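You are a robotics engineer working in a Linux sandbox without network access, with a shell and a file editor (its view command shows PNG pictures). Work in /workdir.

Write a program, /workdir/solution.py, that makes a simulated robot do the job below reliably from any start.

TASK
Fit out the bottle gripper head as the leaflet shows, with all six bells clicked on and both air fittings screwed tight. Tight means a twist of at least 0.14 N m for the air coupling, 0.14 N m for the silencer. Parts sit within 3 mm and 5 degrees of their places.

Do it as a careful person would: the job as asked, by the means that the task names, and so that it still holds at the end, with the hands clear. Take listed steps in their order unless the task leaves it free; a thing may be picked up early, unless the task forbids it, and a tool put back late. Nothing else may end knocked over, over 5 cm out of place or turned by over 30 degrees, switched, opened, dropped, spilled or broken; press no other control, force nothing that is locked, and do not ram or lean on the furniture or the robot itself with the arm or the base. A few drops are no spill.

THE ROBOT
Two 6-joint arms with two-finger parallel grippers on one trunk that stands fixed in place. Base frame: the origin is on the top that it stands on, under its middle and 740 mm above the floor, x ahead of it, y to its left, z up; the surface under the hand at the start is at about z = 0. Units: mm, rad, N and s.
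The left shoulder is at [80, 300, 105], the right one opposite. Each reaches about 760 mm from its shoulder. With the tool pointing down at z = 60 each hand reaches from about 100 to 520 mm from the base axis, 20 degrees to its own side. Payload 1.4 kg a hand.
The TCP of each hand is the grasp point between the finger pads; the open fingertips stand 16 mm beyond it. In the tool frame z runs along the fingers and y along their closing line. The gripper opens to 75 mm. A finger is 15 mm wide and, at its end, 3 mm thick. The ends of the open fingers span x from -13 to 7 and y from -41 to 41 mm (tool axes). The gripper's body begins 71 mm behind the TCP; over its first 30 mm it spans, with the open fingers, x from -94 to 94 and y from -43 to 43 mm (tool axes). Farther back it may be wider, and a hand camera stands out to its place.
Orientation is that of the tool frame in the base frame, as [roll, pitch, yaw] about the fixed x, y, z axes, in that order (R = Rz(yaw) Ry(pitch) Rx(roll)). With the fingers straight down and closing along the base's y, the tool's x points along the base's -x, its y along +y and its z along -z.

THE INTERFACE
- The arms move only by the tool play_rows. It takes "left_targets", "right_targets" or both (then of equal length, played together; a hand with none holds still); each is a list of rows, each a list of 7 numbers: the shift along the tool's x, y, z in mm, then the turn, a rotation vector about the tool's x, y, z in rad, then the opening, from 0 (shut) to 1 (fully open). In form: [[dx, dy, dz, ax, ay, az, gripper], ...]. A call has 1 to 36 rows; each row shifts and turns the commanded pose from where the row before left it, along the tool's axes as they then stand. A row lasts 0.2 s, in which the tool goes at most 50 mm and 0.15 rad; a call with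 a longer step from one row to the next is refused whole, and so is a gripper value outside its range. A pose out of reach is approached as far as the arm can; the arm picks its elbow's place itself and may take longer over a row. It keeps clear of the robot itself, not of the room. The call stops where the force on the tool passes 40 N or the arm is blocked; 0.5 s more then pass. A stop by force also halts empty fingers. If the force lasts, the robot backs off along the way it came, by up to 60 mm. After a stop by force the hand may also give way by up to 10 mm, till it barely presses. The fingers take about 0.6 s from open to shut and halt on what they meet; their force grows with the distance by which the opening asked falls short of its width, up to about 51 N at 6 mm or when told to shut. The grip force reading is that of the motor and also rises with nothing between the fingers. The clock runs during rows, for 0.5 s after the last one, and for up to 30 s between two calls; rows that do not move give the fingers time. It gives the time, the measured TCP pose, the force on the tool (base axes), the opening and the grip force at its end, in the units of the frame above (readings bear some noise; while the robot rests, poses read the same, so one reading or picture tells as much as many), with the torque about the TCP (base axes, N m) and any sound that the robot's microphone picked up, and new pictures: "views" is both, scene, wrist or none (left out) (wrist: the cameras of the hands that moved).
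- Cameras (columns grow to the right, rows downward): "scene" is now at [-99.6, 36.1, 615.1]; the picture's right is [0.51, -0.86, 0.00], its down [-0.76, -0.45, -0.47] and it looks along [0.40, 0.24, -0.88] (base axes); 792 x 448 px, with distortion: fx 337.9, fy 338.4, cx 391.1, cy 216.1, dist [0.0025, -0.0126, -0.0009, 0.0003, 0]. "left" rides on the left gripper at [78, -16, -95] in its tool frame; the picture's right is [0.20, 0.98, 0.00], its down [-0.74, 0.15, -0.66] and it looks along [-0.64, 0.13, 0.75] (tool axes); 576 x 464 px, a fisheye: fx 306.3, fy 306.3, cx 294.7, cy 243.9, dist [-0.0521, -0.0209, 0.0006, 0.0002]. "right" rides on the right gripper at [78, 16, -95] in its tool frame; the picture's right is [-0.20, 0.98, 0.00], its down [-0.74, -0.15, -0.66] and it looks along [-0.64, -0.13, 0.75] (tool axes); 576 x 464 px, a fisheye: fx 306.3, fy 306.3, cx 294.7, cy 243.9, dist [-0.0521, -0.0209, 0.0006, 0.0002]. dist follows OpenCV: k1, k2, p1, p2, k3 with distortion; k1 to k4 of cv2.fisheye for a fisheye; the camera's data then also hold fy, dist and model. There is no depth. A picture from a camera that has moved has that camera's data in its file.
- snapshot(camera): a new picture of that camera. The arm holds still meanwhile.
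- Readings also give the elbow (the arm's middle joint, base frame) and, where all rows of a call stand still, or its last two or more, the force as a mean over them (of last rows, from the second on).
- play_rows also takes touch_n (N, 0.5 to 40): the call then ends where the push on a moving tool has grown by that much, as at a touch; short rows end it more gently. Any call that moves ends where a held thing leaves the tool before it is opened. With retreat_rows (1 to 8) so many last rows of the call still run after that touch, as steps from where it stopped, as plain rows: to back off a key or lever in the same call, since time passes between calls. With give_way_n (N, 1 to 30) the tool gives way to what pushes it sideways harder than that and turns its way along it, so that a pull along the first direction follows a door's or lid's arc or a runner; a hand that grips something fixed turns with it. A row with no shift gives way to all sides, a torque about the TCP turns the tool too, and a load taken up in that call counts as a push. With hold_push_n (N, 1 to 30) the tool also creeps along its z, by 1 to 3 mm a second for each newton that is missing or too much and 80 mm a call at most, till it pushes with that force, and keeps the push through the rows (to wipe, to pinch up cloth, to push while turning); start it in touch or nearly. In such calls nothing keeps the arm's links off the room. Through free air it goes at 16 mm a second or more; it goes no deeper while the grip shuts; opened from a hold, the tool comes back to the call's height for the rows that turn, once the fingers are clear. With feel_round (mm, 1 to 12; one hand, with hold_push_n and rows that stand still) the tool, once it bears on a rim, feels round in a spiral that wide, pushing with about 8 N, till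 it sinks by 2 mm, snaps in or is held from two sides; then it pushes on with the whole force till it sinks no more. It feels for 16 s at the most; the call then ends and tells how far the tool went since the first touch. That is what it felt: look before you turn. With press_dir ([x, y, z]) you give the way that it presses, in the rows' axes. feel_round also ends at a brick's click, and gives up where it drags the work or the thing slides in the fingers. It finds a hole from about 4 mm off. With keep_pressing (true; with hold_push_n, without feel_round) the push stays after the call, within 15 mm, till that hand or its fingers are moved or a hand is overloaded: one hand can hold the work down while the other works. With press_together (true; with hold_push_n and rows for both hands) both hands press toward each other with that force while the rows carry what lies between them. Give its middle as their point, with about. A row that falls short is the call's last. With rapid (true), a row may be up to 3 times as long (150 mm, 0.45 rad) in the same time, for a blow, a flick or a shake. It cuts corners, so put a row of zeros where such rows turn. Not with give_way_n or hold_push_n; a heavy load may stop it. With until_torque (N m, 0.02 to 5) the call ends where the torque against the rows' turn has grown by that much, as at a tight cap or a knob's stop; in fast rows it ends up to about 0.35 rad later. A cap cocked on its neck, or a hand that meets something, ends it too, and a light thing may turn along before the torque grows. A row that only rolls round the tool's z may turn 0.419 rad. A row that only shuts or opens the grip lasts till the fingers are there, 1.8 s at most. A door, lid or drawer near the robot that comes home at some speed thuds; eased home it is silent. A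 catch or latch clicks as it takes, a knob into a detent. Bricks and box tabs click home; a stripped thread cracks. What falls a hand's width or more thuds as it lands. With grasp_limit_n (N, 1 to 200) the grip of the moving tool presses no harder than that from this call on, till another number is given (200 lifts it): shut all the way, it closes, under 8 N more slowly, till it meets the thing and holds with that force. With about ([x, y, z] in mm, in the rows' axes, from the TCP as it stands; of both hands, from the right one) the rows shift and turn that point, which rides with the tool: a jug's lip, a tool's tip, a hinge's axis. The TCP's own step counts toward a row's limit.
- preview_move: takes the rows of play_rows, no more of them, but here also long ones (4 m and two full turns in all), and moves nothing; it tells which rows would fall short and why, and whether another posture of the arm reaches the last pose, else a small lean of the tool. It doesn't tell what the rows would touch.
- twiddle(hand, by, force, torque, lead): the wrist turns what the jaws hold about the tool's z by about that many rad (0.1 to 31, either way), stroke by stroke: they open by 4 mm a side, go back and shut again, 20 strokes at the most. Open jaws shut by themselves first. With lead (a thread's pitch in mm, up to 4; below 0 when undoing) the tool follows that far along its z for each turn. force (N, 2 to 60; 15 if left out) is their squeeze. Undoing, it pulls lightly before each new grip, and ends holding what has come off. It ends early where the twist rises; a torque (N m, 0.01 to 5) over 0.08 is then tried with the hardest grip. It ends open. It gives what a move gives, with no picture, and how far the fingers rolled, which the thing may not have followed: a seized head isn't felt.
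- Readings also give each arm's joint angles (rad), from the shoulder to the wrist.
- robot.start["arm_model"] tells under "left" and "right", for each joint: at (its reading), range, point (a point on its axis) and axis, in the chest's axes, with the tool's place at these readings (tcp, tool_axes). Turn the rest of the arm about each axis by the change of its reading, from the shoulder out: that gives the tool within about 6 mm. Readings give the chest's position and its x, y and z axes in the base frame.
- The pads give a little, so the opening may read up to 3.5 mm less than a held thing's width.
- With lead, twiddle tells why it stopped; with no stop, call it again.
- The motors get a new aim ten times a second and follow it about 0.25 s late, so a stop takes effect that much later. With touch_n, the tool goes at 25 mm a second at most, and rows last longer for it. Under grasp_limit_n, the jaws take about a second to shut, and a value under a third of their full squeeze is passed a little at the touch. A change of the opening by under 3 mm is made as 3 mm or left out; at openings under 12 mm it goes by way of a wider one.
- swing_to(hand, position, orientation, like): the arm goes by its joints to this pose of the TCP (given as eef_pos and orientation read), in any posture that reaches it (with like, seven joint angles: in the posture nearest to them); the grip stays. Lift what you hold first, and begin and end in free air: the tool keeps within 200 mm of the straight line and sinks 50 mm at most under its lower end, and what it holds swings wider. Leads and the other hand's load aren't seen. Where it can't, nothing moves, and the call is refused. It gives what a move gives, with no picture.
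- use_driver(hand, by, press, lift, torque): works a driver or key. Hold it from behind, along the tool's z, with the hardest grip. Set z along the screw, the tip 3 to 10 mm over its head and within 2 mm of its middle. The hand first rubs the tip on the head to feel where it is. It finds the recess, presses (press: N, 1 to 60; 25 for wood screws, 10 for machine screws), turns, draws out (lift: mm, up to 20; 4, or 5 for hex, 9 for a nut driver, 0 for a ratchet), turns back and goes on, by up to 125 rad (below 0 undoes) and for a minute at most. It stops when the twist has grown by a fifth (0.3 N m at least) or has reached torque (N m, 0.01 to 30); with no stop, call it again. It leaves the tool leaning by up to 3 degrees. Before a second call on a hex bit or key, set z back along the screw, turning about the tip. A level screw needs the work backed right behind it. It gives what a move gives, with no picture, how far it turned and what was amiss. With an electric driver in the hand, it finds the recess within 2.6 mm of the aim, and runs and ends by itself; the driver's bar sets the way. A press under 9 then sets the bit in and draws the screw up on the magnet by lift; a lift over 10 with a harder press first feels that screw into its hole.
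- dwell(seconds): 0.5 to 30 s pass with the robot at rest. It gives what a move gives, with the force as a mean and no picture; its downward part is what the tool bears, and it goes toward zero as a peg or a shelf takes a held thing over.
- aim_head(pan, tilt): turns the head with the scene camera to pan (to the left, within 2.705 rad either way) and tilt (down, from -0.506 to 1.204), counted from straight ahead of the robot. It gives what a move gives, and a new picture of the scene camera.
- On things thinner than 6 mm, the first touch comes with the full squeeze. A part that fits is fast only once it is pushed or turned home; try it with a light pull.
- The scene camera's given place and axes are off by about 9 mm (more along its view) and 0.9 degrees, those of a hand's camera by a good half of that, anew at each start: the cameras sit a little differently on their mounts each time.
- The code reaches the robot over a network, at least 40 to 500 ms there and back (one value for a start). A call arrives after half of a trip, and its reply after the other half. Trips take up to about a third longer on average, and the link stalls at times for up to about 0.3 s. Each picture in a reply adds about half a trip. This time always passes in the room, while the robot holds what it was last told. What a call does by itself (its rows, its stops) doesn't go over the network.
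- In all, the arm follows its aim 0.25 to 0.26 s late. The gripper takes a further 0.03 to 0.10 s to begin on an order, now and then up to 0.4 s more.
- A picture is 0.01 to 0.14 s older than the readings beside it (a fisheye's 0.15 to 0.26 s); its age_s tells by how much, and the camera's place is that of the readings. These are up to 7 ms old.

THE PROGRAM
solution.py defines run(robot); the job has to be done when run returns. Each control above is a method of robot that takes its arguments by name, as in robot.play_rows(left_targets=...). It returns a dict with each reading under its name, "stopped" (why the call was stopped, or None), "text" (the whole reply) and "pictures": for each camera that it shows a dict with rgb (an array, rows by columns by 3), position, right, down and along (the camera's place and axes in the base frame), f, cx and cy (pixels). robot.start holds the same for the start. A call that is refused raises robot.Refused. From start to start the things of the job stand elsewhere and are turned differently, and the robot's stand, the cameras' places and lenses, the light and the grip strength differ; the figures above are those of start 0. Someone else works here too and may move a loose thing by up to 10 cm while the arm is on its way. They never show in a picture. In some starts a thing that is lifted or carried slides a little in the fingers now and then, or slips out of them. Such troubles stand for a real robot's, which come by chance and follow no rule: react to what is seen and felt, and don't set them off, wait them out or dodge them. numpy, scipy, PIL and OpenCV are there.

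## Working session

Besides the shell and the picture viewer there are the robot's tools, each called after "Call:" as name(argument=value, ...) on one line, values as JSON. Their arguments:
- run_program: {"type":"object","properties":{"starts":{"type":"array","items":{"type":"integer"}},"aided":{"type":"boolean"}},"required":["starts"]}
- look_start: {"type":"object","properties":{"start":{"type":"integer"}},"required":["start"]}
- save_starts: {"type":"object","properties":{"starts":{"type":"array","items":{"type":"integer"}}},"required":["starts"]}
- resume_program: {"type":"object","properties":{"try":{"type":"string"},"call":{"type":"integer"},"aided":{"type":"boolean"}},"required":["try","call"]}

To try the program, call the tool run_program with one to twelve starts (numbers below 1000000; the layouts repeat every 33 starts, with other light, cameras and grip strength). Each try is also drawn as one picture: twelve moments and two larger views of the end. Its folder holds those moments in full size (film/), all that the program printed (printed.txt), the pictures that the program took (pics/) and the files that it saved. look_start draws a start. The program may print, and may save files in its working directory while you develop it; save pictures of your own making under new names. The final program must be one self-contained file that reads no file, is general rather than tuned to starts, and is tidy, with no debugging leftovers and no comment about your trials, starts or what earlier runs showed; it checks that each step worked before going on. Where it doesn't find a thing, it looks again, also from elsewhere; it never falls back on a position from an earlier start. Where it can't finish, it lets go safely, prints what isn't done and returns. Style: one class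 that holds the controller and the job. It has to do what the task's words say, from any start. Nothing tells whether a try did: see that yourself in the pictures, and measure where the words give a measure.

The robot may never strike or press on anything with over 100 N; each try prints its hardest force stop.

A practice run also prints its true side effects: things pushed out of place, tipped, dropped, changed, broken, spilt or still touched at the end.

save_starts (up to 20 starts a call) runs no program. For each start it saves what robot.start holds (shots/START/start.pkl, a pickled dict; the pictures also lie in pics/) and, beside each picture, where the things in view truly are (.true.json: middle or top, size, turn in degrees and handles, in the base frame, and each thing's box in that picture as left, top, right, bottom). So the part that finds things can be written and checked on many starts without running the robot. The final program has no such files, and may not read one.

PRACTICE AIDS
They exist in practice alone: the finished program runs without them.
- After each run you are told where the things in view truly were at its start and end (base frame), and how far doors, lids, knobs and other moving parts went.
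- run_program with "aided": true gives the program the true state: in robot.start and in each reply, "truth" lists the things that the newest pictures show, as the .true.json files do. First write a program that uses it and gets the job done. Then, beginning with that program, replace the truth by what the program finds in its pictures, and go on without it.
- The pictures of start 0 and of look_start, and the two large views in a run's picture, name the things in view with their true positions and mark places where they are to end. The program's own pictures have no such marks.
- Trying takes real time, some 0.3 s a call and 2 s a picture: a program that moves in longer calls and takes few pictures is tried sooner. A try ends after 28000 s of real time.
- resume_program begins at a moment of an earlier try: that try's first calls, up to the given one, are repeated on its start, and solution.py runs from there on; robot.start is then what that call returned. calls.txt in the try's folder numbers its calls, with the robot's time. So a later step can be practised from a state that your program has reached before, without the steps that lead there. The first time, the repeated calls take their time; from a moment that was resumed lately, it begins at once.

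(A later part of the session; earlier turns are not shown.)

```bash
cd /workdir && cat src/f_job.py
```

```text
    def holding(self, hand):
        width = self.reply[hand + "_width"]
        return width > self.opening[hand] + 2 or width > 1.2 and self.reply[hand + "_finger_force"] > 2.5

    def see_held(self, view):
        """Measures how the part lies in the fingers; it may have slid or swung since it was gripped."""
        kind, tool = self.held.kind, self.tool(view.hand)
        pads = inverse(self.held.pose) @ pose((0, 0, PAD))

        def fit(swing, covariance):
            T = tool @ hinge(1, swing, (0, 0, PAD)) @ inverse(pads)
            return fit_part(view, kind, T, seen_from(pads, covariance), squash=self.held.how.squash)

        firm = fit(0, spread(0.8, 0.6))
        fits = [firm, fit(0, spread([4, 1, 4], [1.5, 7, 2]))]
        if not any(fit and fit.score > 0.55 for fit in fits):
            fits += [fit(swing, spread([6, 1, 6], [1.5, 7, 2])) for swing in np.arange(-4, 5) * 0.3]
        best = max(filter(None, fits), key=lambda fit: fit.score + 0.05 * (fit is firm), default=None)
        say('  held', [f and round(float(f.score), 2) for f in fits], best and twist(inverse(pads) @ inverse(self.held.pose) @ inverse(tool) @ best.pose @ pads) * [1, 1, 1, 57, 57, 57])  #dev
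        if best and best.score >= 0.45:
            self.held.pose = inverse(tool) @ right_way_up(view, kind, best.pose)

    # ------------------------------------------------------------ planning

    def cheapest(self, hand, T, opening, room, straight):
        """For tool poses (..., choices, 4, 4): the cost and pose of the best choice."""
        cost = self.rate(hand, T.reshape(-1, 4, 4), opening, room, straight).reshape(T.shape[:-2])
        return cost.min(-1), np.take_along_axis(T, cost.argmin(-1)[..., None, None, None], -3)[..., 0, :, :]

    def grips(self, hand, thing):
        """For each lean, the cost and tool pose of the best grip on a thing; a finger fits into a bore only leaning outward."""
        how = grasp_for(thing.kind, thing.pose)
        if standing(thing.pose):
            T = pose(thing.pose[:3, 3]) @ standing_grips(hand, thing.kind, YAWS, LEANS[:, None])
        elif tilt(thing.pose) > 2.8:
            T = pose(grip_point(how, thing.pose)) @ leaning(YAWS, LEANS[:, None])
        else:
            T = lying_grips(thing.kind, thing.pose, LEANS)
        cost, T = self.cheapest(hand, T, wide_open(how), self.room(hand, thing), 14)
        return np.where(how.aside * LEANS < 0, np.inf, cost) + 3 * (hand != self.working) + 4 * thing.tries, T

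    def fits(self, hand, kind, place):
        """For each lean, the cost and tool pose of the best way to seat a part; a fitting needs room to turn."""
        facts = PART[kind]
        T = pose(carry(self.plate, place + [0, 0, facts.seat])) @ standing_grips(hand, kind, YAWS, LEANS[:, None])
        cost = self.rate(hand, T.reshape(-1, 4, 4), facts.upright.width + 10, self.room(hand, socket=place), facts.depth + 13)
        cost = cost.reshape(T.shape[:2])
        cost[(LEANS < -0.3) | (LEANS > 0.6) | (facts.upright.aside * LEANS < 0)] = np.inf
        if kind in PORTS:
            cost = np.min([np.mean([np.roll(cost, k, 1) for k in range(n + 1)], 0) + 24 / n for n in range(2, 8)], 0)
        return cost.min(1), T[np.arange(len(T)), cost.argmin(1)]

    def open_places(self, kind):
        if kind in PORTS:
            return [PORTS[kind]] * (kind not in self.fitted)
        return [place for place, stage in zip(SOCKETS, self.stages) if stage == LAYERS.index(kind)]

    def free_spots(self, thing, hands, count=40):
        """Free places on the table for a thing that suit these hands best."""
        spots = bench_spots(self.plate, 25, 90)
        gap = clearance(self.room(hands[0], thing), np.insert(spots, 3, 0, 1)[:, None]) - PART[thing.kind].radius
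        awkward = sum(abs(np.linalg.norm(spots - shoulder(hand), axis=1) - 370) for hand in hands)
        awkward -= 2 * np.minimum(gap, 90) + np.minimum(inland(self.plate, spots), 260)
        awkward -= 2 * np.minimum(np.linalg.norm(spots + [30, 0, 0], axis=1), 260)
        return spots[[k for k in np.argsort(awkward) if gap[k] > 20][:count]]

    def plan(self, kind):
        """The cheapest next carry for such a part: to its place if it can, or else to a better spot."""
        things = [thing for thing in self.things if thing.kind == kind]
        fits = {hand: [(place, *self.fits(hand, kind, place)) for place in self.open_places(kind)] for hand in SIDE}
        grips = [(hand, thing, *self.grips(hand, thing)) for thing in things for hand in SIDE]
        plans = []

        def best():
            return min((plan for plan in plans if np.isfinite(plan.cost)), key=lambda plan: plan.cost, default=None)

        for hand, thing, cost, T in grips:
            for place, fit_cost, goal in fits[hand] if standing(thing.pose) else ():
                k = np.argmin(cost + fit_cost)
                total = cost[k] + fit_cost[k] - np.linalg.norm(goal[k, :3, 3] - shoulder(hand)) / 40
                plans.append(errand(total, hand, thing, PART[kind].upright, T[k], goal[k], place))
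        if not best() or best().cost > 8:
            seating = {hand: np.min([cost for _, cost, _ in fits[hand]], 0) for hand in SIDE}
            for hand, thing, cost, T in sorted(grips, key=lambda grip: grip[2].min())[:2]:
                if np.isfinite(cost.min()):
                    plans += self.plans_aside(hand, thing, cost, T, seating)
        for way in self.plans_out, self.plans_clearing:
            for thing in sorted(things, key=lambda thing: thing.tries):
                if not best():
                    plans += way(thing)
        return best()

    def plans_aside(self, hand, thing, grip_cost, grip, seating):
        """Ways to set a thing down where it can be seated from; it is stood up if need be, or first laid ready for that."""
        kind, how, plans = thing.kind, grasp_for(thing.kind, thing.pose), []
        mounter = min(SIDE, key=lambda other: seating[other].min())
        spots = self.free_spots(thing, [hand, mounter])
        onward = np.full(len(spots), 40.0)
        for other in SIDE:
            leans = np.isfinite(seating[other])
            if leans.any():
                yaws = np.arctan2(*(spots - shoulder(other))[:, 1::-1].T)[:, None, None] + [-1, -0.5, 0, 0.5, 1]
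                T = pose(spots)[:, None, None] @ standing_grips(other, kind, yaws, LEANS[leans, None])
                cost = self.cheapest(other, T, wide_open(PART[kind].upright), self.room(other, thing), 14)[0]
                onward = np.minimum(onward, (cost + seating[other][leans]).min(1))
        onward += 60 * (np.linalg.norm((spots - middle(thing))[:, :2], axis=1) < 40) * standing(thing.pose)
        room = self.room(hand, thing)
        ready = self.free_spots(thing, [hand])[:20]
        for k in [k for k in np.argsort(grip_cost) if np.isfinite(grip_cost[k])]:
            in_hand = inverse(grip[k]) @ thing.pose
            tilts = tilt(leaning(0.0, LEANS) @ in_hand)
            raising = leaning(0.0, LEANS[np.argmin(tilts)])
            if tilts.min() < (0.6 if kind == "pin" else 0.3):
                T = set_downs(kind, in_hand, spots, YAWS[::2], raising)
                cost = self.rate(hand, T.reshape(-1, 4, 4), wide_open(how), room, 14).reshape(T.shape[:2]) + onward[:, None]
            elif len(plans) < 2 and tilts.min() < 2.1:
                T = set_downs(kind, in_hand, ready, YAWS, grip[k] if tilt(thing.pose) < 2.1 else raising)
                again = lying_grips(kind, T @ in_hand, LEANS[-1:])[:, :, 0, 0]
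                cost = 50 + sum(self.rate(hand, A.reshape(-1, 4, 4), wide_open(how), room, 14) for A in (T, again))
            else:
                continue
            plans.append(errand(grip_cost[k] + cost.min(), hand, thing, how, grip[k], T.reshape(-1, 4, 4)[cost.argmin()]))
            if standing(thing.pose) and sum(np.isfinite(plan.cost) for plan in plans) == 2:
                break
        return plans

    def odd_grip(self, hand, thing, how, room):
        """The cost and tool pose of the best of many random grips: rolled, high, off-centre and barely open ones too."""
        draw, count, point = self.random.uniform, 100000, grip_point(how, thing.pose)
        if standing(thing.pose):
            yaw = np.arctan2(*(point - shoulder(hand))[1::-1]) + 2.3 * draw(-1, 1, count) ** 3
        else:
            yaw = np.arctan2(*thing.pose[1::-1, 2]) + np.pi / 2 * (how is not PART[thing.kind].across)
            yaw += np.pi * (draw(size=count) > 0.5) + 0.3 * draw(-1, 1, count) ** 3
        roll, lift, shift = 0.65 * draw(-1, 1, count) ** 3, draw(0, 3, count), draw((-3, 0, -3), (6, 0, 0), (count, 3))
        T = leaning(yaw, draw(0.1 if how.aside else -0.8, 1.2, count)) @ hinge(2, roll, (0, SIDE[hand] * how.aside, 0)) @ pose(shift)
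        T[:, :3, 3] += point + np.outer(lift, (0, 0, 1))
        q = self.aim(hand, T)
        some = np.flatnonzero(leeway(q) > 0.03)[:5000]
        if len(some):
            some = some[clearance(room, self.balls(hand, T[some], q[some], barely_open(how))) > 0.6][:900]
        cost = self.rate(hand, T[some], barely_open(how), room, 10, 0.4) if len(some) else np.zeros(0)
        cost += (roll[some] / 0.12) ** 2 + lift[some] / 2 + ((shift[some] / 3) ** 2).sum(1)
        return (cost.min(), T[some[cost.argmin()]]) if len(some) else (np.inf, None)

    def plans_out(self, thing, keep_free=None):
        """Ways to draw a thing from a far or cramped spot, or from among some balls, to a free one."""
        plans = []
        for hand, how in product(SIDE, odd_grasps(thing.kind, thing.pose)):
            room = self.room(hand, thing)
            grip_cost, grip = self.odd_grip(hand, thing, how, room)
            if np.isfinite(grip_cost):
                spots = self.free_spots(thing, [hand], 150)
                spots = spots[np.linalg.norm(spots - middle(thing), axis=1) > 70]
                if keep_free is not None:
                    spots = spots[(np.linalg.norm(spots[:, None] + [0, 0, 40] - keep_free[:, :3], axis=2) - keep_free[:, 3]).min(1) > 60]
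                T = set_downs(thing.kind, inverse(grip) @ thing.pose, spots, YAWS, grip).reshape(-1, 4, 4)
                cost = self.rate(hand, T, barely_open(how), room, 10, 0.9) + np.repeat(np.arange(len(spots)) / 30, len(YAWS))
                plans += [errand(grip_cost + cost[k], hand, thing, how, grip, T[k], opening=barely_open(how)) for k in np.argsort(cost)[:1]]
        return plans

    def plans_clearing(self, thing):
        """Ways to move something that stands in the way to a thing."""
        plans = []
        for hand, how in product(SIDE, odd_grasps(thing.kind, thing.pose)):
            cost, grip = self.odd_grip(hand, thing, how, self.room(hand, *self.things))
            if np.isfinite(cost):
                path = self.ascents(hand, grip[None], 10)[0]
                swept = self.balls(hand, path, self.aim(hand, path), wide_open(how)).reshape(-1, 4)
                for other in self.things:
                    gap = np.linalg.norm(swept[:, :3] - middle(other), axis=1) - swept[:, 3]
                    if other is not thing and gap.min() < 1.4 * PART[other.kind].radius + 5:
                        plans += self.plans_out(other, swept)
        return plans
```

```bash
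cd /workdir && cat src/g_job.py src/z_run.py
```

```text
    # ------------------------------------------------------------ handling

    def has_room(self, hand, T, opening, room, straight):
        return np.isfinite(self.rate(hand, T[None], opening, room, straight, 0.25)[0])

    def pick(self, plan):
        """Looks at a thing from close by and takes it about as planned; False if it is elsewhere."""
        hand, thing, how, T, opening = plan.hand, plan.thing, plan.how, plan.grip, plan.opening
        kind, planned = thing.kind, thing.pose
        self.rise(hand)
        self.opening[hand] = opening
        self.approach(hand, T, 14, 3 if T[2, 3] < 45 else 4)
        view = self.look(hand)
        self.survey(view)
        fit = fit_part(view, kind, thing.pose, whereabouts(kind, thing.pose, 6), self.room(hand, thing), 0.15)
        say('  pick', fit and (round(float(fit.score), 2), fit.pose[:3, 3] - planned[:3, 3]))  #dev
        if not fit or fit.score < 0.55:
            if thing.tries > 1:
                self.forget(thing)
                self.suspect(middle(thing), 60, 2.0)
            return False
        thing.pose = right_way_up(view, kind, fit.pose)
        if np.linalg.norm(thing.pose[:3, 3] - planned[:3, 3]) > 15:
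            return False
        turn = np.angle((thing.pose[:2, 2] @ [1, 1j]) / (planned[:2, 2] @ [1, 1j])) if np.sin(tilt(planned)) > 0.3 else 0
        T = hinge(2, turn, grip_point(how, thing.pose)) @ pose(-grip_point(how, planned)) @ T
        if not self.has_room(hand, T, opening, self.room(hand, thing), 10):
            return False
        self.move(hand, [above(T, 14), above(T, 6)], 15)
        self.move(hand, [T])
        self.settle(hand, T, 2.0)
        width = self.grip(hand, how.shut)
        say('  grip', width, self.reply[hand + '_finger_force'], twist(inverse(T) @ self.tool(hand))[:3])  #dev
        if not self.holding(hand) or abs(width - how.squash * how.width) > 4:
            raise RuntimeError(f"the fingers missed a {kind}")
        in_hand = inverse(self.tool(hand)) @ thing.pose
        in_hand = in_hand @ hinge(2, np.arctan2(-in_hand[1, 0], in_hand[1, 1]))
        in_hand[1, 3] -= carry(inverse(self.tool(hand)), grip_point(how, thing.pose))[1] + SIDE[hand] * how.aside
        self.held = self.last_taken = Record(kind=kind, pose=in_hand, how=how)
        self.forget(thing)
        T, away = self.tool(hand), out_from_under(self.plate, middle(thing), PART[kind].radius + 5)
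        if away.any():
            self.move(hand, [above(T, 4), pose(away) @ above(T, 6)], 6)
        self.move(hand, [pose(away) @ above(T, 14)])
        return True

    def let_go(self, hand, opening, lift):
        """Opens the fingers and lifts them clear."""
        self.held = None
        self.grip(hand, opening)
        self.move(hand, [above(self.tool(hand), lift)])

    def put_down(self, hand, T):
        """Sets the held part on the table at about this tool pose."""
        kind, opening = self.held.kind, barely_open(self.held.how)
        self.approach(hand, T, 14, 3)
        view = self.look(hand)
        self.see_held(view)
        self.survey(view)
        T = above(T, -carry(T @ self.held.pose, np.vstack(hoops(kind)))[:, 2].min())
        if not self.has_room(hand, T, opening, self.room(hand), 10):
            raise RuntimeError(f"there is no room to set a {kind} down")
        self.move(hand, [above(T, 14), above(T, 6)], 15)
        self.glide(hand, [above(T, -2)], 4, touch_n=5)
        rep(self, hand, T, 'down')  #dev
        if self.height(hand, T) > 7:
            raise RuntimeError(f"a {kind} does not come down to the table")
        self.things.append(Record(kind=kind, pose=at_rest(kind, self.tool(hand) @ self.held.pose), distance=300.0, tries=0))
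        self.let_go(hand, opening, 14)

    def set_aside(self, hand):
        """Sets the held part down on a free spot: standing if it can, or else lying."""
        kind, tilts = self.held.kind, tilt(leaning(0.0, LEANS) @ self.held.pose)
        lean = LEANS[np.argmin(tilts if tilts.min() < 0.3 else abs(tilts - np.pi / 2) + 0.3 * abs(LEANS))]
        T = set_downs(kind, self.held.pose, self.free_spots(self.held, [hand]), YAWS[::2], leaning(0.0, lean)).reshape(-1, 4, 4)
        self.put_down(hand, T[np.argmin(self.rate(hand, T, wide_open(self.held.how), self.room(hand), 14))])

    # ------------------------------------------------------------ fitting

    def seating(self, hand, place, plate):
        """The tool's pose for the held part seated: upright and turned as now, or as near to that as there is room for."""
        facts, now = PART[self.held.kind], self.tool(hand) @ self.held.pose
        fix = twist(righted(now) @ inverse(now))[3:]
        T = np.array([hinge(2, yaw) @ pose(turn=unit(fix) * max(tilt(now) - askew, 0)) @ now
                      for askew in np.linspace(0, facts.askew, 4) for yaw in (0, 0.13, -0.13, 0.26, -0.26)])
        T[:, :3, 3] = carry(plate, place + [0, 0, facts.seat])
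        T = T @ inverse(self.held.pose)
        cost = self.rate(hand, T, facts.upright.width + 10, self.room(hand, socket=place), facts.depth + 13, 0.25)
        say('  seating', np.isfinite(cost).argmax(), np.isfinite(cost).sum()) if not np.isfinite(cost[0]) else 0  #dev
        return T[np.isfinite(cost).argmax()] if np.isfinite(cost).any() else None

    def line_up(self, hand, place):
        """Brings the held part over its place by eye; gives the tool's pose for the part seated."""
        facts = PART[self.held.kind]
        for _ in range(3):
            view = self.look(hand)
            plate = self.see_plate(view)
            say('  plate', plate is not None and carry(inverse(self.plate) @ plate, place + [0, 0, 50]) - place - [0, 0, 50])  #dev
            self.see_held(view)
            T = self.seating(hand, place, self.plate if plate is None else plate)
            if T is None:
                self.barred[hand].append(self.angles(hand))
                raise RuntimeError(f"a {self.held.kind} lies amiss in the fingers")
            miss = twist(inverse(self.tool(hand)) @ above(T, facts.depth + 13))
            if np.linalg.norm(miss[:3]) < 8 and np.linalg.norm(miss[3:]) < 0.1:
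                break
            self.move(hand, [above(T, facts.depth + 13)])
        for height in 8, 4, 2.5, 1.5:
            self.move(hand, [above(T, facts.depth + height)])
            if height < 8 and np.linalg.norm((self.tool(hand) - T)[:2, 3]) < 1.2:
                break
        rep(self, hand, above(T, facts.depth + 3), 'over')  #dev
        return T

    def height(self, hand, T):
        return self.tool(hand)[2, 3] - T[2, 3]

    def lower(self, hand, T):
        """Lowers the held part gently into its place; False if it catches on the way."""
        facts = PART[self.held.kind]
        for _ in range(5):
            before = self.height(hand, T)
            self.glide(hand, [above(T, max(facts.rest - 2, min(before, facts.depth) - 22))], 5, touch_n=6)
            rep(self, hand, T, 'lower')  #dev
            if not self.holding(hand) or not facts.rest + 2.5 < self.height(hand, T) < before - 1:
                break
        return self.holding(hand) and self.height(hand, T) < 8

    def insert(self, hand, place, T):
        """Puts the held part in its place, feeling for the way if it catches; gives the tool's seated pose."""
        kind, facts = self.held.kind, PART[self.held.kind]
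        self.approach(hand, T, facts.depth + 13, 2)
        for attempt in range(3):
            T = self.line_up(hand, place)
            if self.lower(hand, T):
                return T
            if (attempt or kind != "pin") and self.holding(hand):
                self.play(hand, rest=4, feel_round=4, hold_push_n=8, press_dir=(-T[2, :3]).tolist())
                say(self.reply['text'][-300:]); rep(self, hand, T, 'felt')  #dev
                if self.height(hand, T) < 8:
                    return above(self.tool(hand), -self.height(hand, T))
            if not self.holding(hand):
                break
            self.move(hand, [above(self.tool(hand), facts.depth + 13 - self.height(hand, T))])
        raise RuntimeError(f"a {kind} does not go in")

    def press(self, hand):
        """Pushes down, harder and harder, till something snaps, and takes the push off again."""
        start, pushed = self.tool(hand), 0.0
        while not self.snapped and pushed < 30 and self.reply[hand + "_wrist_force"][2] < 31:
            step = 3.0 if pushed else 8.0
            if self.play(hand, [above(self.reading(hand), -step)]):
                return
            pushed += step
            rep(self, hand, start, 'press')  #dev
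        self.play(hand, [above(self.reading(hand), pushed + self.height(hand, start))])
        rep(self, hand, start, 'eased')  #dev

    def click(self, hand, T):
        """Clicks the held bell on; if the fingers slide on it, presses it home by its funnel."""
        top = above(self.tool(hand) @ self.held.pose, -self.height(hand, T)) @ pose((0, 0, PART["bell"].height))
        self.held = None
        self.press(hand)
        self.let_go(hand, PART["bell"].upright.width + 10, PART["bell"].depth + 6 - self.height(hand, T))
        for _ in range(2):
            if not self.snapped:
                over = pose(top[:3, 3] + [0, 0, 16] - carry(T, (0, 0, PAD))) @ T
                self.opening[hand] = 36
                self.move(hand, [above(over, 5)])
                self.move(hand, [over])
                self.glide(hand, [above(over, -30)], 5, touch_n=6)
                rep(self, hand, over, 'funnel')  #dev
                self.press(hand)
                self.move(hand, [above(over, 5)])
        return self.snapped

    def tighten(self, hand, poses, idle):
        """Turns on through some poses, one at a time, till the twist shows that the fitting is tight."""
        twists = []
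        for T in poses:
            if self.glide(hand, [T]):
                break
            twists.append(self.reply[hand + "_torque"][2] - idle)
            if sum(t > TIGHT for t in twists) >= 2:
                say('  twists', np.array(twists))  #dev
                return True
        say('  twists, all', np.array(twists))  #dev
        return sum(t > 0.7 * TIGHT for t in twists) >= 5

    def screw(self, hand, place, T):
        """Screws the held fitting down in strokes as long as there is room for, and tightens it when it turns stiffly."""
        axis, opening = (T @ self.held.pose)[:3, 3], self.held.how.width + 10
        self.held = None

        def turned(angles, height):
            return hinge(2, angles, axis + [0, 0, height]) @ pose(-axis) @ T

        angles = np.arange(-16, 17) * 0.132
        poses = turned(angles, 0)
        q = self.aim(hand, poses)
        free = leeway(q) > LEEWAY
        free[free] = clearance(self.room(hand, socket=place), self.balls(hand, poses[free], q[free], opening)) > 4
        last = max([-1, *np.flatnonzero(~free[:15])]) + 1
        stroke = angles[last:min([last + 16, *np.flatnonzero(~free[17:]) + 17])][::-1]
        say('  stroke', stroke[0], stroke[-1])  #dev
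        start, total, idle, stiff = 0.0, 0.0, [], False
        self.play(hand, [above(self.reading(hand), -3)])
        while total < 45:
            self.grip(hand, 0, 32 if stiff else 22)
            if stiff:
                steps = np.linspace(start, stroke[-1], 2 * len(stroke) - 1)[2:14]
                if self.tighten(hand, turned(steps, 0), np.clip(np.median(idle or [0.06]), 0, 0.15)):
                    break
                stiff = False
            else:
                stiff = self.glide(hand, turned(stroke[stroke < start], max(3.5 - 0.3 * total, -0.5)), until_torque=0.15)
                rep(self, hand, turned(stroke[-1], 0), 'stroke %.1f' % total)  #dev
                idle += [self.reply[hand + "_torque"][2]] * (not stiff)
                stiff = stiff or idle[-1] > 0.2
            end = twist(self.tool(hand) @ inverse(T))[5]
            total += max(start - end, 0.3)
            start, height = stroke[0], max(5 - 0.3 * total, 1)
            self.grip(hand, opening)
            self.move(hand, turned(np.r_[stroke[(stroke > end) & (stroke < start)][::-1], start], height))
            self.settle(hand, turned(start, height), 1.5)
        self.let_go(hand, opening, 40)
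        return total < 45

    def release(self, hand):
        """Lets go of a part in its socket; a finger in a sleeve opens wide only once it is well over the pin."""
        facts = PART[self.held.kind]
        self.let_go(hand, facts.upright.width + 8, 15)
        self.let_go(hand, facts.upright.width + 22, facts.depth - 8)
        return True

    def perch(self, view, kind, place):
        """The pose in which a picture shows a part at its place, counted from its seat; None if it is not there."""
        plate = self.see_plate(view)
        base, level = (self.plate if plate is None else plate) @ pose(place), PART[kind].seat
        if kind == "pin":
            blue, a = colour_masks(view)["pin"], np.arange(36) * np.pi / 18
            stem = pixels(view, carry(base, [(0, 0, level + z) for z in range(24, 35)]))
            rim = pixels(view, carry(base, np.column_stack([22 * np.cos(a), 22 * np.sin(a), 0 * a + RIM_TOP])))
            say('  sits', lookup(blue, stem).mean(), lookup(blue, rim).mean())  #dev
            return np.eye(4) if lookup(blue, stem).mean() > 0.6 and lookup(blue, rim).mean() < 0.25 else None
        fits = [fit_part(view, kind, above(base, level + proud), spread([1.2, 1.2, 4], degrees),
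                         screens=[(PORT.get(kind, SOCKET), np.array([0, 0, -level - proud]))])
                for proud, degrees in (((1, 4), (11, 6)) if kind == "sleeve" else ((0, 1.5),))]
        fit = max(filter(None, fits), key=lambda fit: fit.score + 0.04 * (fit is fits[0]), default=None)
        say('  sits', fit and (round(float(fit.score), 2), twist(inverse(above(base, level)) @ fit.pose) * [1, 1, 1, 57, 57, 57]))  #dev
        return inverse(above(base, level)) @ fit.pose if fit and fit.score > 0.5 else None

    def tamp(self, place, perch):
        """Pushes a cocked sleeve home by the highest point of its rim, with the tips of the shut fingers."""
        rim = np.r_[-17.3 * unit(perch[:2, 2]), PART["sleeve"].height]
        seat = self.plate @ pose(place + [0, 0, PART["sleeve"].seat])
        start, end = carry(seat @ perch, rim), carry(seat, rim - [0, 0, 3])
        tips = (leaning(YAWS, LEANS[2:6, None]) @ pose((0, 0, PAD - 15))).reshape(-1, 4, 4)
        costs = {hand: self.rate(hand, pose(end) @ tips, 0, self.room(hand, socket=place), 45, 0.5) for hand in SIDE}
        hand = min(SIDE, key=lambda hand: costs[hand].min() + 20 * (hand != self.working))
        if not np.isfinite(costs[hand].min()):
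            raise RuntimeError("a cocked sleeve is out of reach")
        self.take_over(hand)
        self.opening[hand] = 0
        first, last = pose([start, end]) @ tips[costs[hand].argmin()]
        self.approach(hand, first, 14, 2)
        self.settle(hand, above(first, 4), 1.2)
        self.glide(hand, [first, last], 3, touch_n=12)
        rep(self, hand, last, 'tamp')  #dev
        self.move(hand, [above(self.tool(hand), 12)])
        self.let_go(hand, 27, 25)

    def sits(self, view, kind, place):
        """Whether a picture shows a part in its place, after pushing it home if it is a cocked sleeve."""
        T = self.perch(view, kind, place)
        for _ in range(3):
            if kind == "sleeve" and T is not None and misfit(T) > 0.55:
                self.tamp(place, T)
                T = self.perch(self.look(self.working), kind, place)
        return T is not None and misfit(T) < 0.9

    def sits_from_above(self, kind, place):
        view = self.vantage(carry(self.plate, place + [0, 0, 100]))
        return view and self.sits(view, kind, place)

    def things_at(self, kind, place):
        """The parts of a kind that are taken for loose, but lie in or on a place."""
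        spot = carry(self.plate, place)
        return [thing for thing in self.things if thing.kind == kind and np.linalg.norm((middle(thing) - spot)[:2]) < 30]

    def tick_off(self, kind, place):
        """Counts a part as mounted."""
        if kind in PORTS:
            self.fitted.append(kind)
        else:
            self.stages[[socket is place for socket in SOCKETS].index(True)] += 1
        self.forget(*self.things_at(kind, place))

    def mount(self, hand, place, T):
        """Puts the held part in its place, makes it fast and checks it."""
        kind, self.snapped = self.held.kind, False
        T = self.insert(hand, place, T)
        fast = self.screw(hand, place, T) if kind in PORTS else self.click(hand, T) if kind == "bell" else self.release(hand)
        if not (fast and (self.sits(self.look(hand), kind, place) or self.sits_from_above(kind, place))):
            if not (fast and kind in PORTS):
                raise RuntimeError(f"a {kind} does not sit fast in its place")
            print(f"Not done for sure: the {kind} is tight, but is not seen to sit right.")
        self.tick_off(kind, place)

    # ------------------------------------------------------------ the leaflet's steps

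    def dropped_in(self, kind, places):
        """Looks whether pins or sleeves already sit in some open sockets, and counts those that do."""
        count = len(self.open_places(kind))
        for place in places if kind in ("pin", "sleeve") else ():
            if self.sits_from_above(kind, place):
                self.tick_off(kind, place)
        return len(self.open_places(kind)) < count

    def advance(self, kind):
        """Does one carry toward mounting a part of this kind, or looks for one."""
        self.search()
        checkpoint(self)  #dev
        if self.dropped_in(kind, [place for place in self.open_places(kind) if self.things_at(kind, place)]):
            return
        plan = self.plan(kind)
        if plan is None:
            say(kind, 'no plan, missing', self.missing(kind)); things(self)  #dev
            self.dropped_in(kind, self.open_places(kind))
            self.park()
            self.unseen[:] = 1
            self.barred = {hand: [] for hand in SIDE}
        elif plan.hand != self.working or plan.hand not in self.calibrated:
            self.take_over(plan.hand)
        else:
            say(kind, plan.hand, 'cost %.1f' % plan.cost, plan.thing.pose[:3, 3].round(), int(np.degrees(tilt(plan.thing.pose))), '->', plan.goal[:3, 3].round() if plan.place is None else plan.place, 'lean', int(np.degrees(np.arccos(-plan.grip[2, 2]))), 't', self.reply['time'])  #dev
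            plan.thing.tries += 1
            if self.pick(plan):
                if plan.place is None:
                    self.put_down(plan.hand, plan.goal)
                else:
                    self.mount(plan.hand, plan.place, plan.goal)

    def recover(self):
        """After a mishap: lifts the hand clear, and sets down what it has or looks for what it has lost."""
        hand = self.working
        self.play(hand, rest=2)
        if self.held and not self.holding(hand):
            self.held = None
            self.unseen[:] = 0.5
        if not self.held:
            self.grip(hand, self.reply[hand + "_width"] + 12)
        near = self.tool(hand)[:3, 3] * [1, 1, 0]
        clear = above(self.tool(hand), 25)
        if clear[2, 3] < CRUISING and leeway(self.aim(hand, clear)) > 0:
            self.glide(hand, [clear])
        self.rise(hand)
        if not self.held and self.last_taken and self.grip(hand, self.last_taken.how.shut) > self.opening[hand] + 1.2:
            self.held = self.last_taken
        if self.held:
            self.set_aside(hand)
        else:
            self.grip(hand, 45)
            self.suspect(near, 150, 2.0)
            self.inspect(near)

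    def attempt(self, step, *arguments):
        """Does a step, after recovering from the last one if that went amiss."""
        try:
            if self.troubled and self.working and self.leaflet is not None:
                self.recover()
            self.troubled = False
            step(*arguments)
        except (RuntimeError, ValueError, self.robot.Refused) as mishap:
            isinstance(mishap, ValueError) and say('!! ', _tb.format_exc())  #dev
            print("Trying again:", mishap)
            self.troubled = True

    def persist(self, step):
        """Tries a step till it goes well, a few times at most."""
        for _ in range(4):
            self.attempt(step)
            if not self.troubled:
                return True
        return False

    def fit_all(self, kind):
        """Mounts all parts of a kind; False if that fails time and again."""
        fruitless = 0
        while self.open_places(kind) and fruitless < 14:
            count = len(self.open_places(kind))
            self.attempt(self.advance, kind)
            fruitless = 0 if len(self.open_places(kind)) < count else fruitless + 1
        return not self.open_places(kind)

    def work(self):
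        undone = list(PART)
        if self.persist(self.find_workplace):
            things(self)  #dev
            while undone and self.fit_all(undone[0]):
                undone.pop(0)
            self.persist(self.park)
        print("Not done: " + ", ".join(undone) if undone else "The head is fitted out.")


def run(robot):
    Job(robot).work()
```

```bash
cd /workdir && cat src/b_geom.py; cat ed.py; cat build.py; ls; ls runs | tail -30
```

```text
# ---------------------------------------------------------------- poses and kinematics


def pose(position=(0, 0, 0), turn=(0, 0, 0)):
    """Pose(s) from positions and rotation vectors."""
    position, turn = np.broadcast_arrays(np.asarray(position, float), np.asarray(turn, float))
    T = np.zeros(position.shape[:-1] + (4, 4))
    T[..., :3, :3] = Rotation.from_rotvec(np.array(turn)).as_matrix()
    T[..., :3, 3], T[..., 3, 3] = position, 1
    return T


def hinge(axis, angle, position=(0, 0, 0)):
    """Pose(s) turned about the x, y or z axis (0, 1, 2)."""
    i, j = (axis + 1) % 3, (axis + 2) % 3
    T = np.zeros(np.shape(angle) + (4, 4))
    T[..., i, i] = T[..., j, j] = np.cos(angle)
    T[..., j, i], T[..., i, j] = np.sin(angle), -np.sin(angle)
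    T[..., axis, axis], T[..., 3, 3], T[..., :3, 3] = 1, 1, position
    return T


def inverse(T):
    return np.linalg.inv(T)


def twist(T):
    """Shift and rotation vector of pose(s)."""
    return np.concatenate([T[..., :3, 3], Rotation.from_matrix(T[..., :3, :3]).as_rotvec()], -1)


def untwist(x):
    return pose(x[..., :3], x[..., 3:])


def carry(T, points):
    return np.asarray(points) @ np.swapaxes(T[..., :3, :3], -1, -2) + (T[:3, 3] if T.ndim == 2 else T[:, None, :3, 3])


def unit(v):
    return v / (np.linalg.norm(v, axis=-1, keepdims=True) + 1e-12)


def spread(shift, degrees):
    """Covariance of a twist."""
    return np.diag(np.r_[np.broadcast_to(shift, 3), np.radians(np.broadcast_to(degrees, 3))] ** 2)


def seen_from(T, covariance):
    """The covariance of a twist in the frame T, in the frame that T is given in."""
    R = T[:3, :3]
    A = np.block([[R, np.cross(T[:3, 3], R.T).T], [np.zeros((3, 3)), R]])
    return A @ covariance @ A.T


def above(T, height):
    return pose((0, 0, height)) @ T


def righted(T):
    """The pose with its z axis tipped upright the shortest way."""
    axis = unit(np.cross(T[:3, 2], (0, 0, 1)))
    return pose(T[:3, 3], axis * np.arccos(np.clip(T[2, 2], -1, 1))) @ pose(-T[:3, 3]) @ T


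def shoulder(hand):
    return np.array([60.0, 300.0 * SIDE[hand], 105.0])


def links(hand, q):
    """Frames of shoulder, elbow, wrist pitch, wrist centre and tool for joint angles (..., 6)."""
    s = SIDE[hand]
    upper = hinge(2, -s * q[..., 0], shoulder(hand)) @ hinge(1, q[..., 1], (20, 0, 0))
    fore = upper @ hinge(1, q[..., 2], (0, 0, 264))
    pitch = fore @ hinge(1, q[..., 3], (-60, 0, 245))
    wrist = pitch @ hinge(0, s * (np.pi / 2 - q[..., 4]), (0, 0, 74))
    return upper, fore, pitch, wrist, wrist @ hinge(2, -s * q[..., 5]) @ hinge(2, 0, (44, 0, 166.3))


def joints(hand, T):
    """Joint angles for tool pose(s); NaN beyond the arm's length."""
    s = SIDE[hand]
    w = (T @ [-44, 0, -166.3, 1])[..., :3] - shoulder(hand)
    yaw = np.arctan2(w[..., 1], w[..., 0])
    A = hinge(2, -yaw) @ T
    swing = -np.arcsin(np.clip(A[..., 1, 2], -1, 1))
    pitch = np.arctan2(A[..., 0, 2], A[..., 2, 2]) % (2 * np.pi)
    C = hinge(0, -swing) @ hinge(1, -pitch) @ A
    r = np.hypot(w[..., 0], w[..., 1]) - 20 - 74 * np.sin(pitch)
    z = w[..., 2] - 74 * np.cos(pitch)
    fore = np.hypot(245, 60)
    cosine = (r * r + z * z - 264 ** 2 - fore ** 2) / (2 * 264 * fore)
    bend = np.arccos(np.where(abs(cosine) < 1, cosine, np.nan))
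    lift = np.arctan2(r, z) - np.arctan2(fore * np.sin(bend), 264 + fore * np.cos(bend))
    elbow = bend + np.arctan2(60, 245)
    return np.stack([-s * yaw, lift, elbow, pitch - lift - elbow, np.pi / 2 - s * swing,
                     -s * np.arctan2(C[..., 1, 0], C[..., 0, 0])], -1)


def slack(q):
    """How far the arm is from being stretched out; 150 mm count as a radian."""
    return np.nan_to_num((515 - 516 * np.cos(np.maximum(q[..., 2] - 0.24, 0) / 2)) / 150, nan=-1.0)


def elbow_room(q):
    """How far the arm is from folding its camera onto its upper arm, counted likewise."""
    upper, *_, tool = links("left", q)
    camera = (tool @ [80, -16, -130, 1] - upper[..., 3])[..., :3]
    return (np.linalg.norm(np.cross(camera, upper[..., :3, 2]), axis=-1) - 66) / 150


def leeway(q):
    """How far joint angles stay from their limits."""
    return np.fmin(np.minimum(np.minimum(q - JOINT_LOW, JOINT_HIGH - q).min(-1), elbow_room(q)), slack(q))


def sagging(hand, q, errors):
    """True less read joint angles: zero errors and the sag under the arm's own weight."""
    upper, fore, pitch, wrist, tool = links(hand, q)
    at = [T[..., :3, 3] for T in (upper, fore, pitch, wrist)]
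    axes = [upper[..., :3, 1]] * 3 + [-SIDE[hand] * wrist[..., :3, 0]]
    centres = [(at[0] + at[1]) / 2, (at[1] + at[2]) / 2, 0.3 * at[2] + 0.7 * at[3], at[3] + 54 * tool[..., :3, 2]]
    weights = [12.7, 9.8, 4.4, 9.8]
    offset = np.zeros(np.shape(q)) + errors[:6]
    for j in range(4):
        lever = sum(w * (c - at[j]) for w, c in zip(weights[j:], centres[j:])) / 1000
        offset[..., j + 1] += errors[18 + j] * (lever[..., 0] * axes[j][..., 1] - lever[..., 1] * axes[j][..., 0])
    return offset


def footing(hand, errors):
    """How the arm's base truly stands."""
    return pose(shoulder(hand) + errors[6:9], errors[9:12]) @ pose(-shoulder(hand))


def true_tool(hand, q, errors):
    return footing(hand, errors) @ links(hand, q + sagging(hand, q, errors))[-1]


def camera_mount(hand, errors):
    s = SIDE[hand]
    down, along = unit(np.array([-0.7385, 0.1528 * s, -0.6567])), unit(np.array([-0.643, 0.1333 * s, 0.7542]))
    right = unit(np.cross(down, along))
    T = pose(np.array([78, -16 * s, -95]) + errors[12:15], errors[15:18])
    T[:3, :3] = T[:3, :3] @ np.column_stack([right, np.cross(along, right), along])
    return T


def sub(f,a,b,n=1):
    s=open('/workdir/src/'+f).read(); assert s.count(a)>=1,(f,a); assert n==0 or s.count(a)==n,(f,a,s.count(a)); open('/workdir/src/'+f,'w').write(s.replace(a,b))
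def cut(f,a,b,new):
    s=open('/workdir/src/'+f).read(); i=s.index(a); j=s.index(b,i) if b else len(s); open('/workdir/src/'+f,'w').write(s[:i]+new+s[j:])
"""build.py [final] [exp=file] [from=run:call]"""
import sys,glob,pickle,zlib,base64
def build(args):
    src=''.join(open(f).read() for f in sorted(glob.glob('/workdir/src/*.py')))
    if 'final' in args: return ''.join(l for l in src.splitlines(True) if not l.rstrip().endswith('#dev'))
    o=dict(a.split('=') for a in args if '=' in a); first,state=0,''
    if 'from' in o:
        r,c=o['from'].split(':'); first=int(c); S=pickle.load(open(glob.glob(f'/workdir/runs/{r}*/log.pkl')[0],'rb'))[1]
        if first not in S: print(sorted(S))
        state=base64.b64encode(zlib.compress(S[first])).decode()
    src+=f'\n_FIRST={first}\n_STATE={state!r}\n_OUT={o.get("out","")!r}\n_CAP={o.get("cap",3000)}\n_MOST={o.get("most",25)}\n'+open('/workdir/dev.py').read()
    if 'exp' in o: src+=open('/workdir/'+o['exp']).read()
    return src
if __name__=='__main__':
    s=build(sys.argv[1:]); compile(s,'solution.py','exec'); open('/workdir/solution.py','w').write(s)
build.py
calls.py
cams5.pkl
core.py
crop.py
dev.py
dump.py
e1.py
e2.py
e3.py
ed.py
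fake.py
kin.py
lib0.py
mm.py
mont.py
off.py
p1.py
par5.pkl
pics
plates.pkl
q1.py
q2.py
q3.py
q4.py
q5.py
r1.py
r2.py
r3.py
r4.py
runs
s1.py
s2.py
s3.py
s4.py
s5.py
s6.py
selfcol.pkl
sh.sh
shots
solution.py
src
src_bak1
src_bak2
src_bak3
src_bak4
src_bak5
src_bak6
st.py
st2.py
start0
t1.py
t2.py
t3.py
t4.py
t5.py
t6.py
t7.py
t8.py
t9.py
tools.py
u1.py
u10.py
u2.py
u3.py
u4.py
u5.py
u6.py
u7.py
u8.py
u9.py
v
vis0.py
vis1.py
w1.py
w2.py
w3.py
x0.py
x1.py
x10.py
x2.py
x3.py
x4.py
x5.py
x6.py
x7.py
x8.py
x9.py
018_start7
018_start8
019_start5
019_start8
020_start5
020_start7
021_start10
021_start11
021_start13
021_start14
021_start15
021_start16
021_start17
021_start27
021_start3
021_start4
021_start7
021_start9
022_start17
022_start18
022_start20
022_start22
022_start23
022_start24
022_start25
022_start26
022_start28
022_start29
022_start30
022_start7
```

```bash
cd /workdir && grep -E '!!|heard|no plan' runs/022_*/say.txt | cut -c1-200 | awk -F: '{print}' | head -120
```

```text
runs/022_start17/say.txt:[683] !! The head is fitted out.
runs/022_start18/say.txt:[139] heard: thud
runs/022_start18/say.txt:[139] !! Trying again: a move was stopped: stopped in row 9 (right hand): the held thing left the tool; the commanded pose is now the measured one
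runs/022_start18/say.txt:[154] !! Trying again: the fingers missed a pin
runs/022_start18/say.txt:[172] !! Trying again: the fingers missed a pin
runs/022_start18/say.txt:[193] !! Trying again: the fingers missed a pin
runs/022_start18/say.txt:[214] !! Trying again: the fingers missed a pin
runs/022_start18/say.txt:[230] !! Trying again: the fingers missed a pin
runs/022_start18/say.txt:[246] !! Trying again: the fingers missed a pin
runs/022_start18/say.txt:[257] !! Trying again: a move was stopped: stopped in row 1 (right hand): the held thing left the tool; the commanded pose is now the measured one
runs/022_start18/say.txt:[316] !! Not done: pin, sleeve, bell, coupling, silencer
runs/022_start20/say.txt:[641] !! The head is fitted out.
runs/022_start22/say.txt:[768] !! The head is fitted out.
runs/022_start23/say.txt:[619] !! The head is fitted out.
runs/022_start24/say.txt:[69] !! Trying again: a move was stopped: stopped in row 3 (right hand): the held thing left the tool; the commanded pose is now the measured one
runs/022_start24/say.txt:[321] heard: thud
runs/022_start24/say.txt:[321] !! Trying again: a swing was stopped: stopped in row 4 (right hand): the held thing left the tool; the commanded pose is now the measured one
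runs/022_start24/say.txt:[478] !! Trying again: a move was stopped: stopped in row 11 (right hand): the held thing left the tool; the commanded pose is now the measured one
runs/022_start24/say.txt:[493] !! Trying again: a swing was stopped: stopped in row 11 (right hand): the held thing left the tool; the commanded pose is now the measured one
runs/022_start24/say.txt:[749] !! The head is fitted out.
runs/022_start25/say.txt:[128] !! Trying again: a move was stopped: stopped in row 3 (right hand): the held thing left the tool; the commanded pose is now the measured one
runs/022_start25/say.txt:[441] !! Trying again: a move was stopped: stopped in row 5 (left hand): the held thing left the tool; the commanded pose is now the measured one
runs/022_start25/say.txt:[485] !! Trying again: a bell does not come down to the table
runs/022_start25/say.txt:[488] !! Trying again: a move was stopped: stopped in row 5 (left hand): the held thing left the tool; the commanded pose is now the measured one
runs/022_start25/say.txt:[730] !! The head is fitted out.
runs/022_start26/say.txt:[343] heard: thud
runs/022_start26/say.txt:[343] !! Trying again: a move was stopped: stopped in row 5 (left hand): the held thing left the tool; the commanded pose is now the measured one
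runs/022_start26/say.txt:[401] !! Trying again: a move was stopped: stopped in row 5 (left hand): the held thing left the tool; the commanded pose is now the measured one
runs/022_start26/say.txt:[689] !! The head is fitted out.
runs/022_start28/say.txt:[287] !! Trying again: a pose is out of reach
runs/022_start28/say.txt:[300] !! Trying again: a cocked sleeve is out of reach
runs/022_start28/say.txt:[306] !! Trying again: a cocked sleeve is out of reach
runs/022_start28/say.txt:[312] !! Trying again: a cocked sleeve is out of reach
runs/022_start28/say.txt:[318] !! Trying again: a cocked sleeve is out of reach
runs/022_start28/say.txt:[324] !! Trying again: a cocked sleeve is out of reach
runs/022_start28/say.txt:[330] !! Trying again: a cocked sleeve is out of reach
runs/022_start28/say.txt:[336] !! Trying again: a cocked sleeve is out of reach
runs/022_start28/say.txt:[342] !! Trying again: a cocked sleeve is out of reach
runs/022_start28/say.txt:[343] !! Traceback (most recent call last):
runs/022_start29/say.txt:[128] !! Trying again: the robot is in its own way
runs/022_start29/say.txt:[143] !! Trying again: the robot is in its own way
runs/022_start29/say.txt:[151] !! Trying again: the robot is in its own way
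runs/022_start29/say.txt:[165] !! Trying again: the robot is in its own way
runs/022_start29/say.txt:[504] !! Trying again: the robot is in its own way
runs/022_start29/say.txt:[712] !! The head is fitted out.
runs/022_start30/say.txt:[480] !! Trying again: the robot is in its own way
runs/022_start30/say.txt:[495] heard: thud
runs/022_start30/say.txt:[495] !! Trying again: a swing was stopped: stopped in row 11 (left hand): the held thing left the tool; the commanded pose is now the measured one
runs/022_start30/say.txt:[659] !! The head is fitted out.
runs/022_start7/say.txt:[424] !! Trying again: the robot is in its own way
runs/022_start7/say.txt:[491] !! Trying again: the robot is in its own way
runs/022_start7/say.txt:[501] !! Trying again: the robot is in its own way
runs/022_start7/say.txt:[511] !! Trying again: the robot is in its own way
runs/022_start7/say.txt:[523] !! Trying again: the robot is in its own way
runs/022_start7/say.txt:[533] !! Trying again: the robot is in its own way
runs/022_start7/say.txt:[543] !! Trying again: the robot is in its own way
runs/022_start7/say.txt:[553] !! Trying again: the robot is in its own way
runs/022_start7/say.txt:[564] !! Trying again: the robot is in its own way
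runs/022_start7/say.txt:[565] !! Traceback (most recent call last):
```

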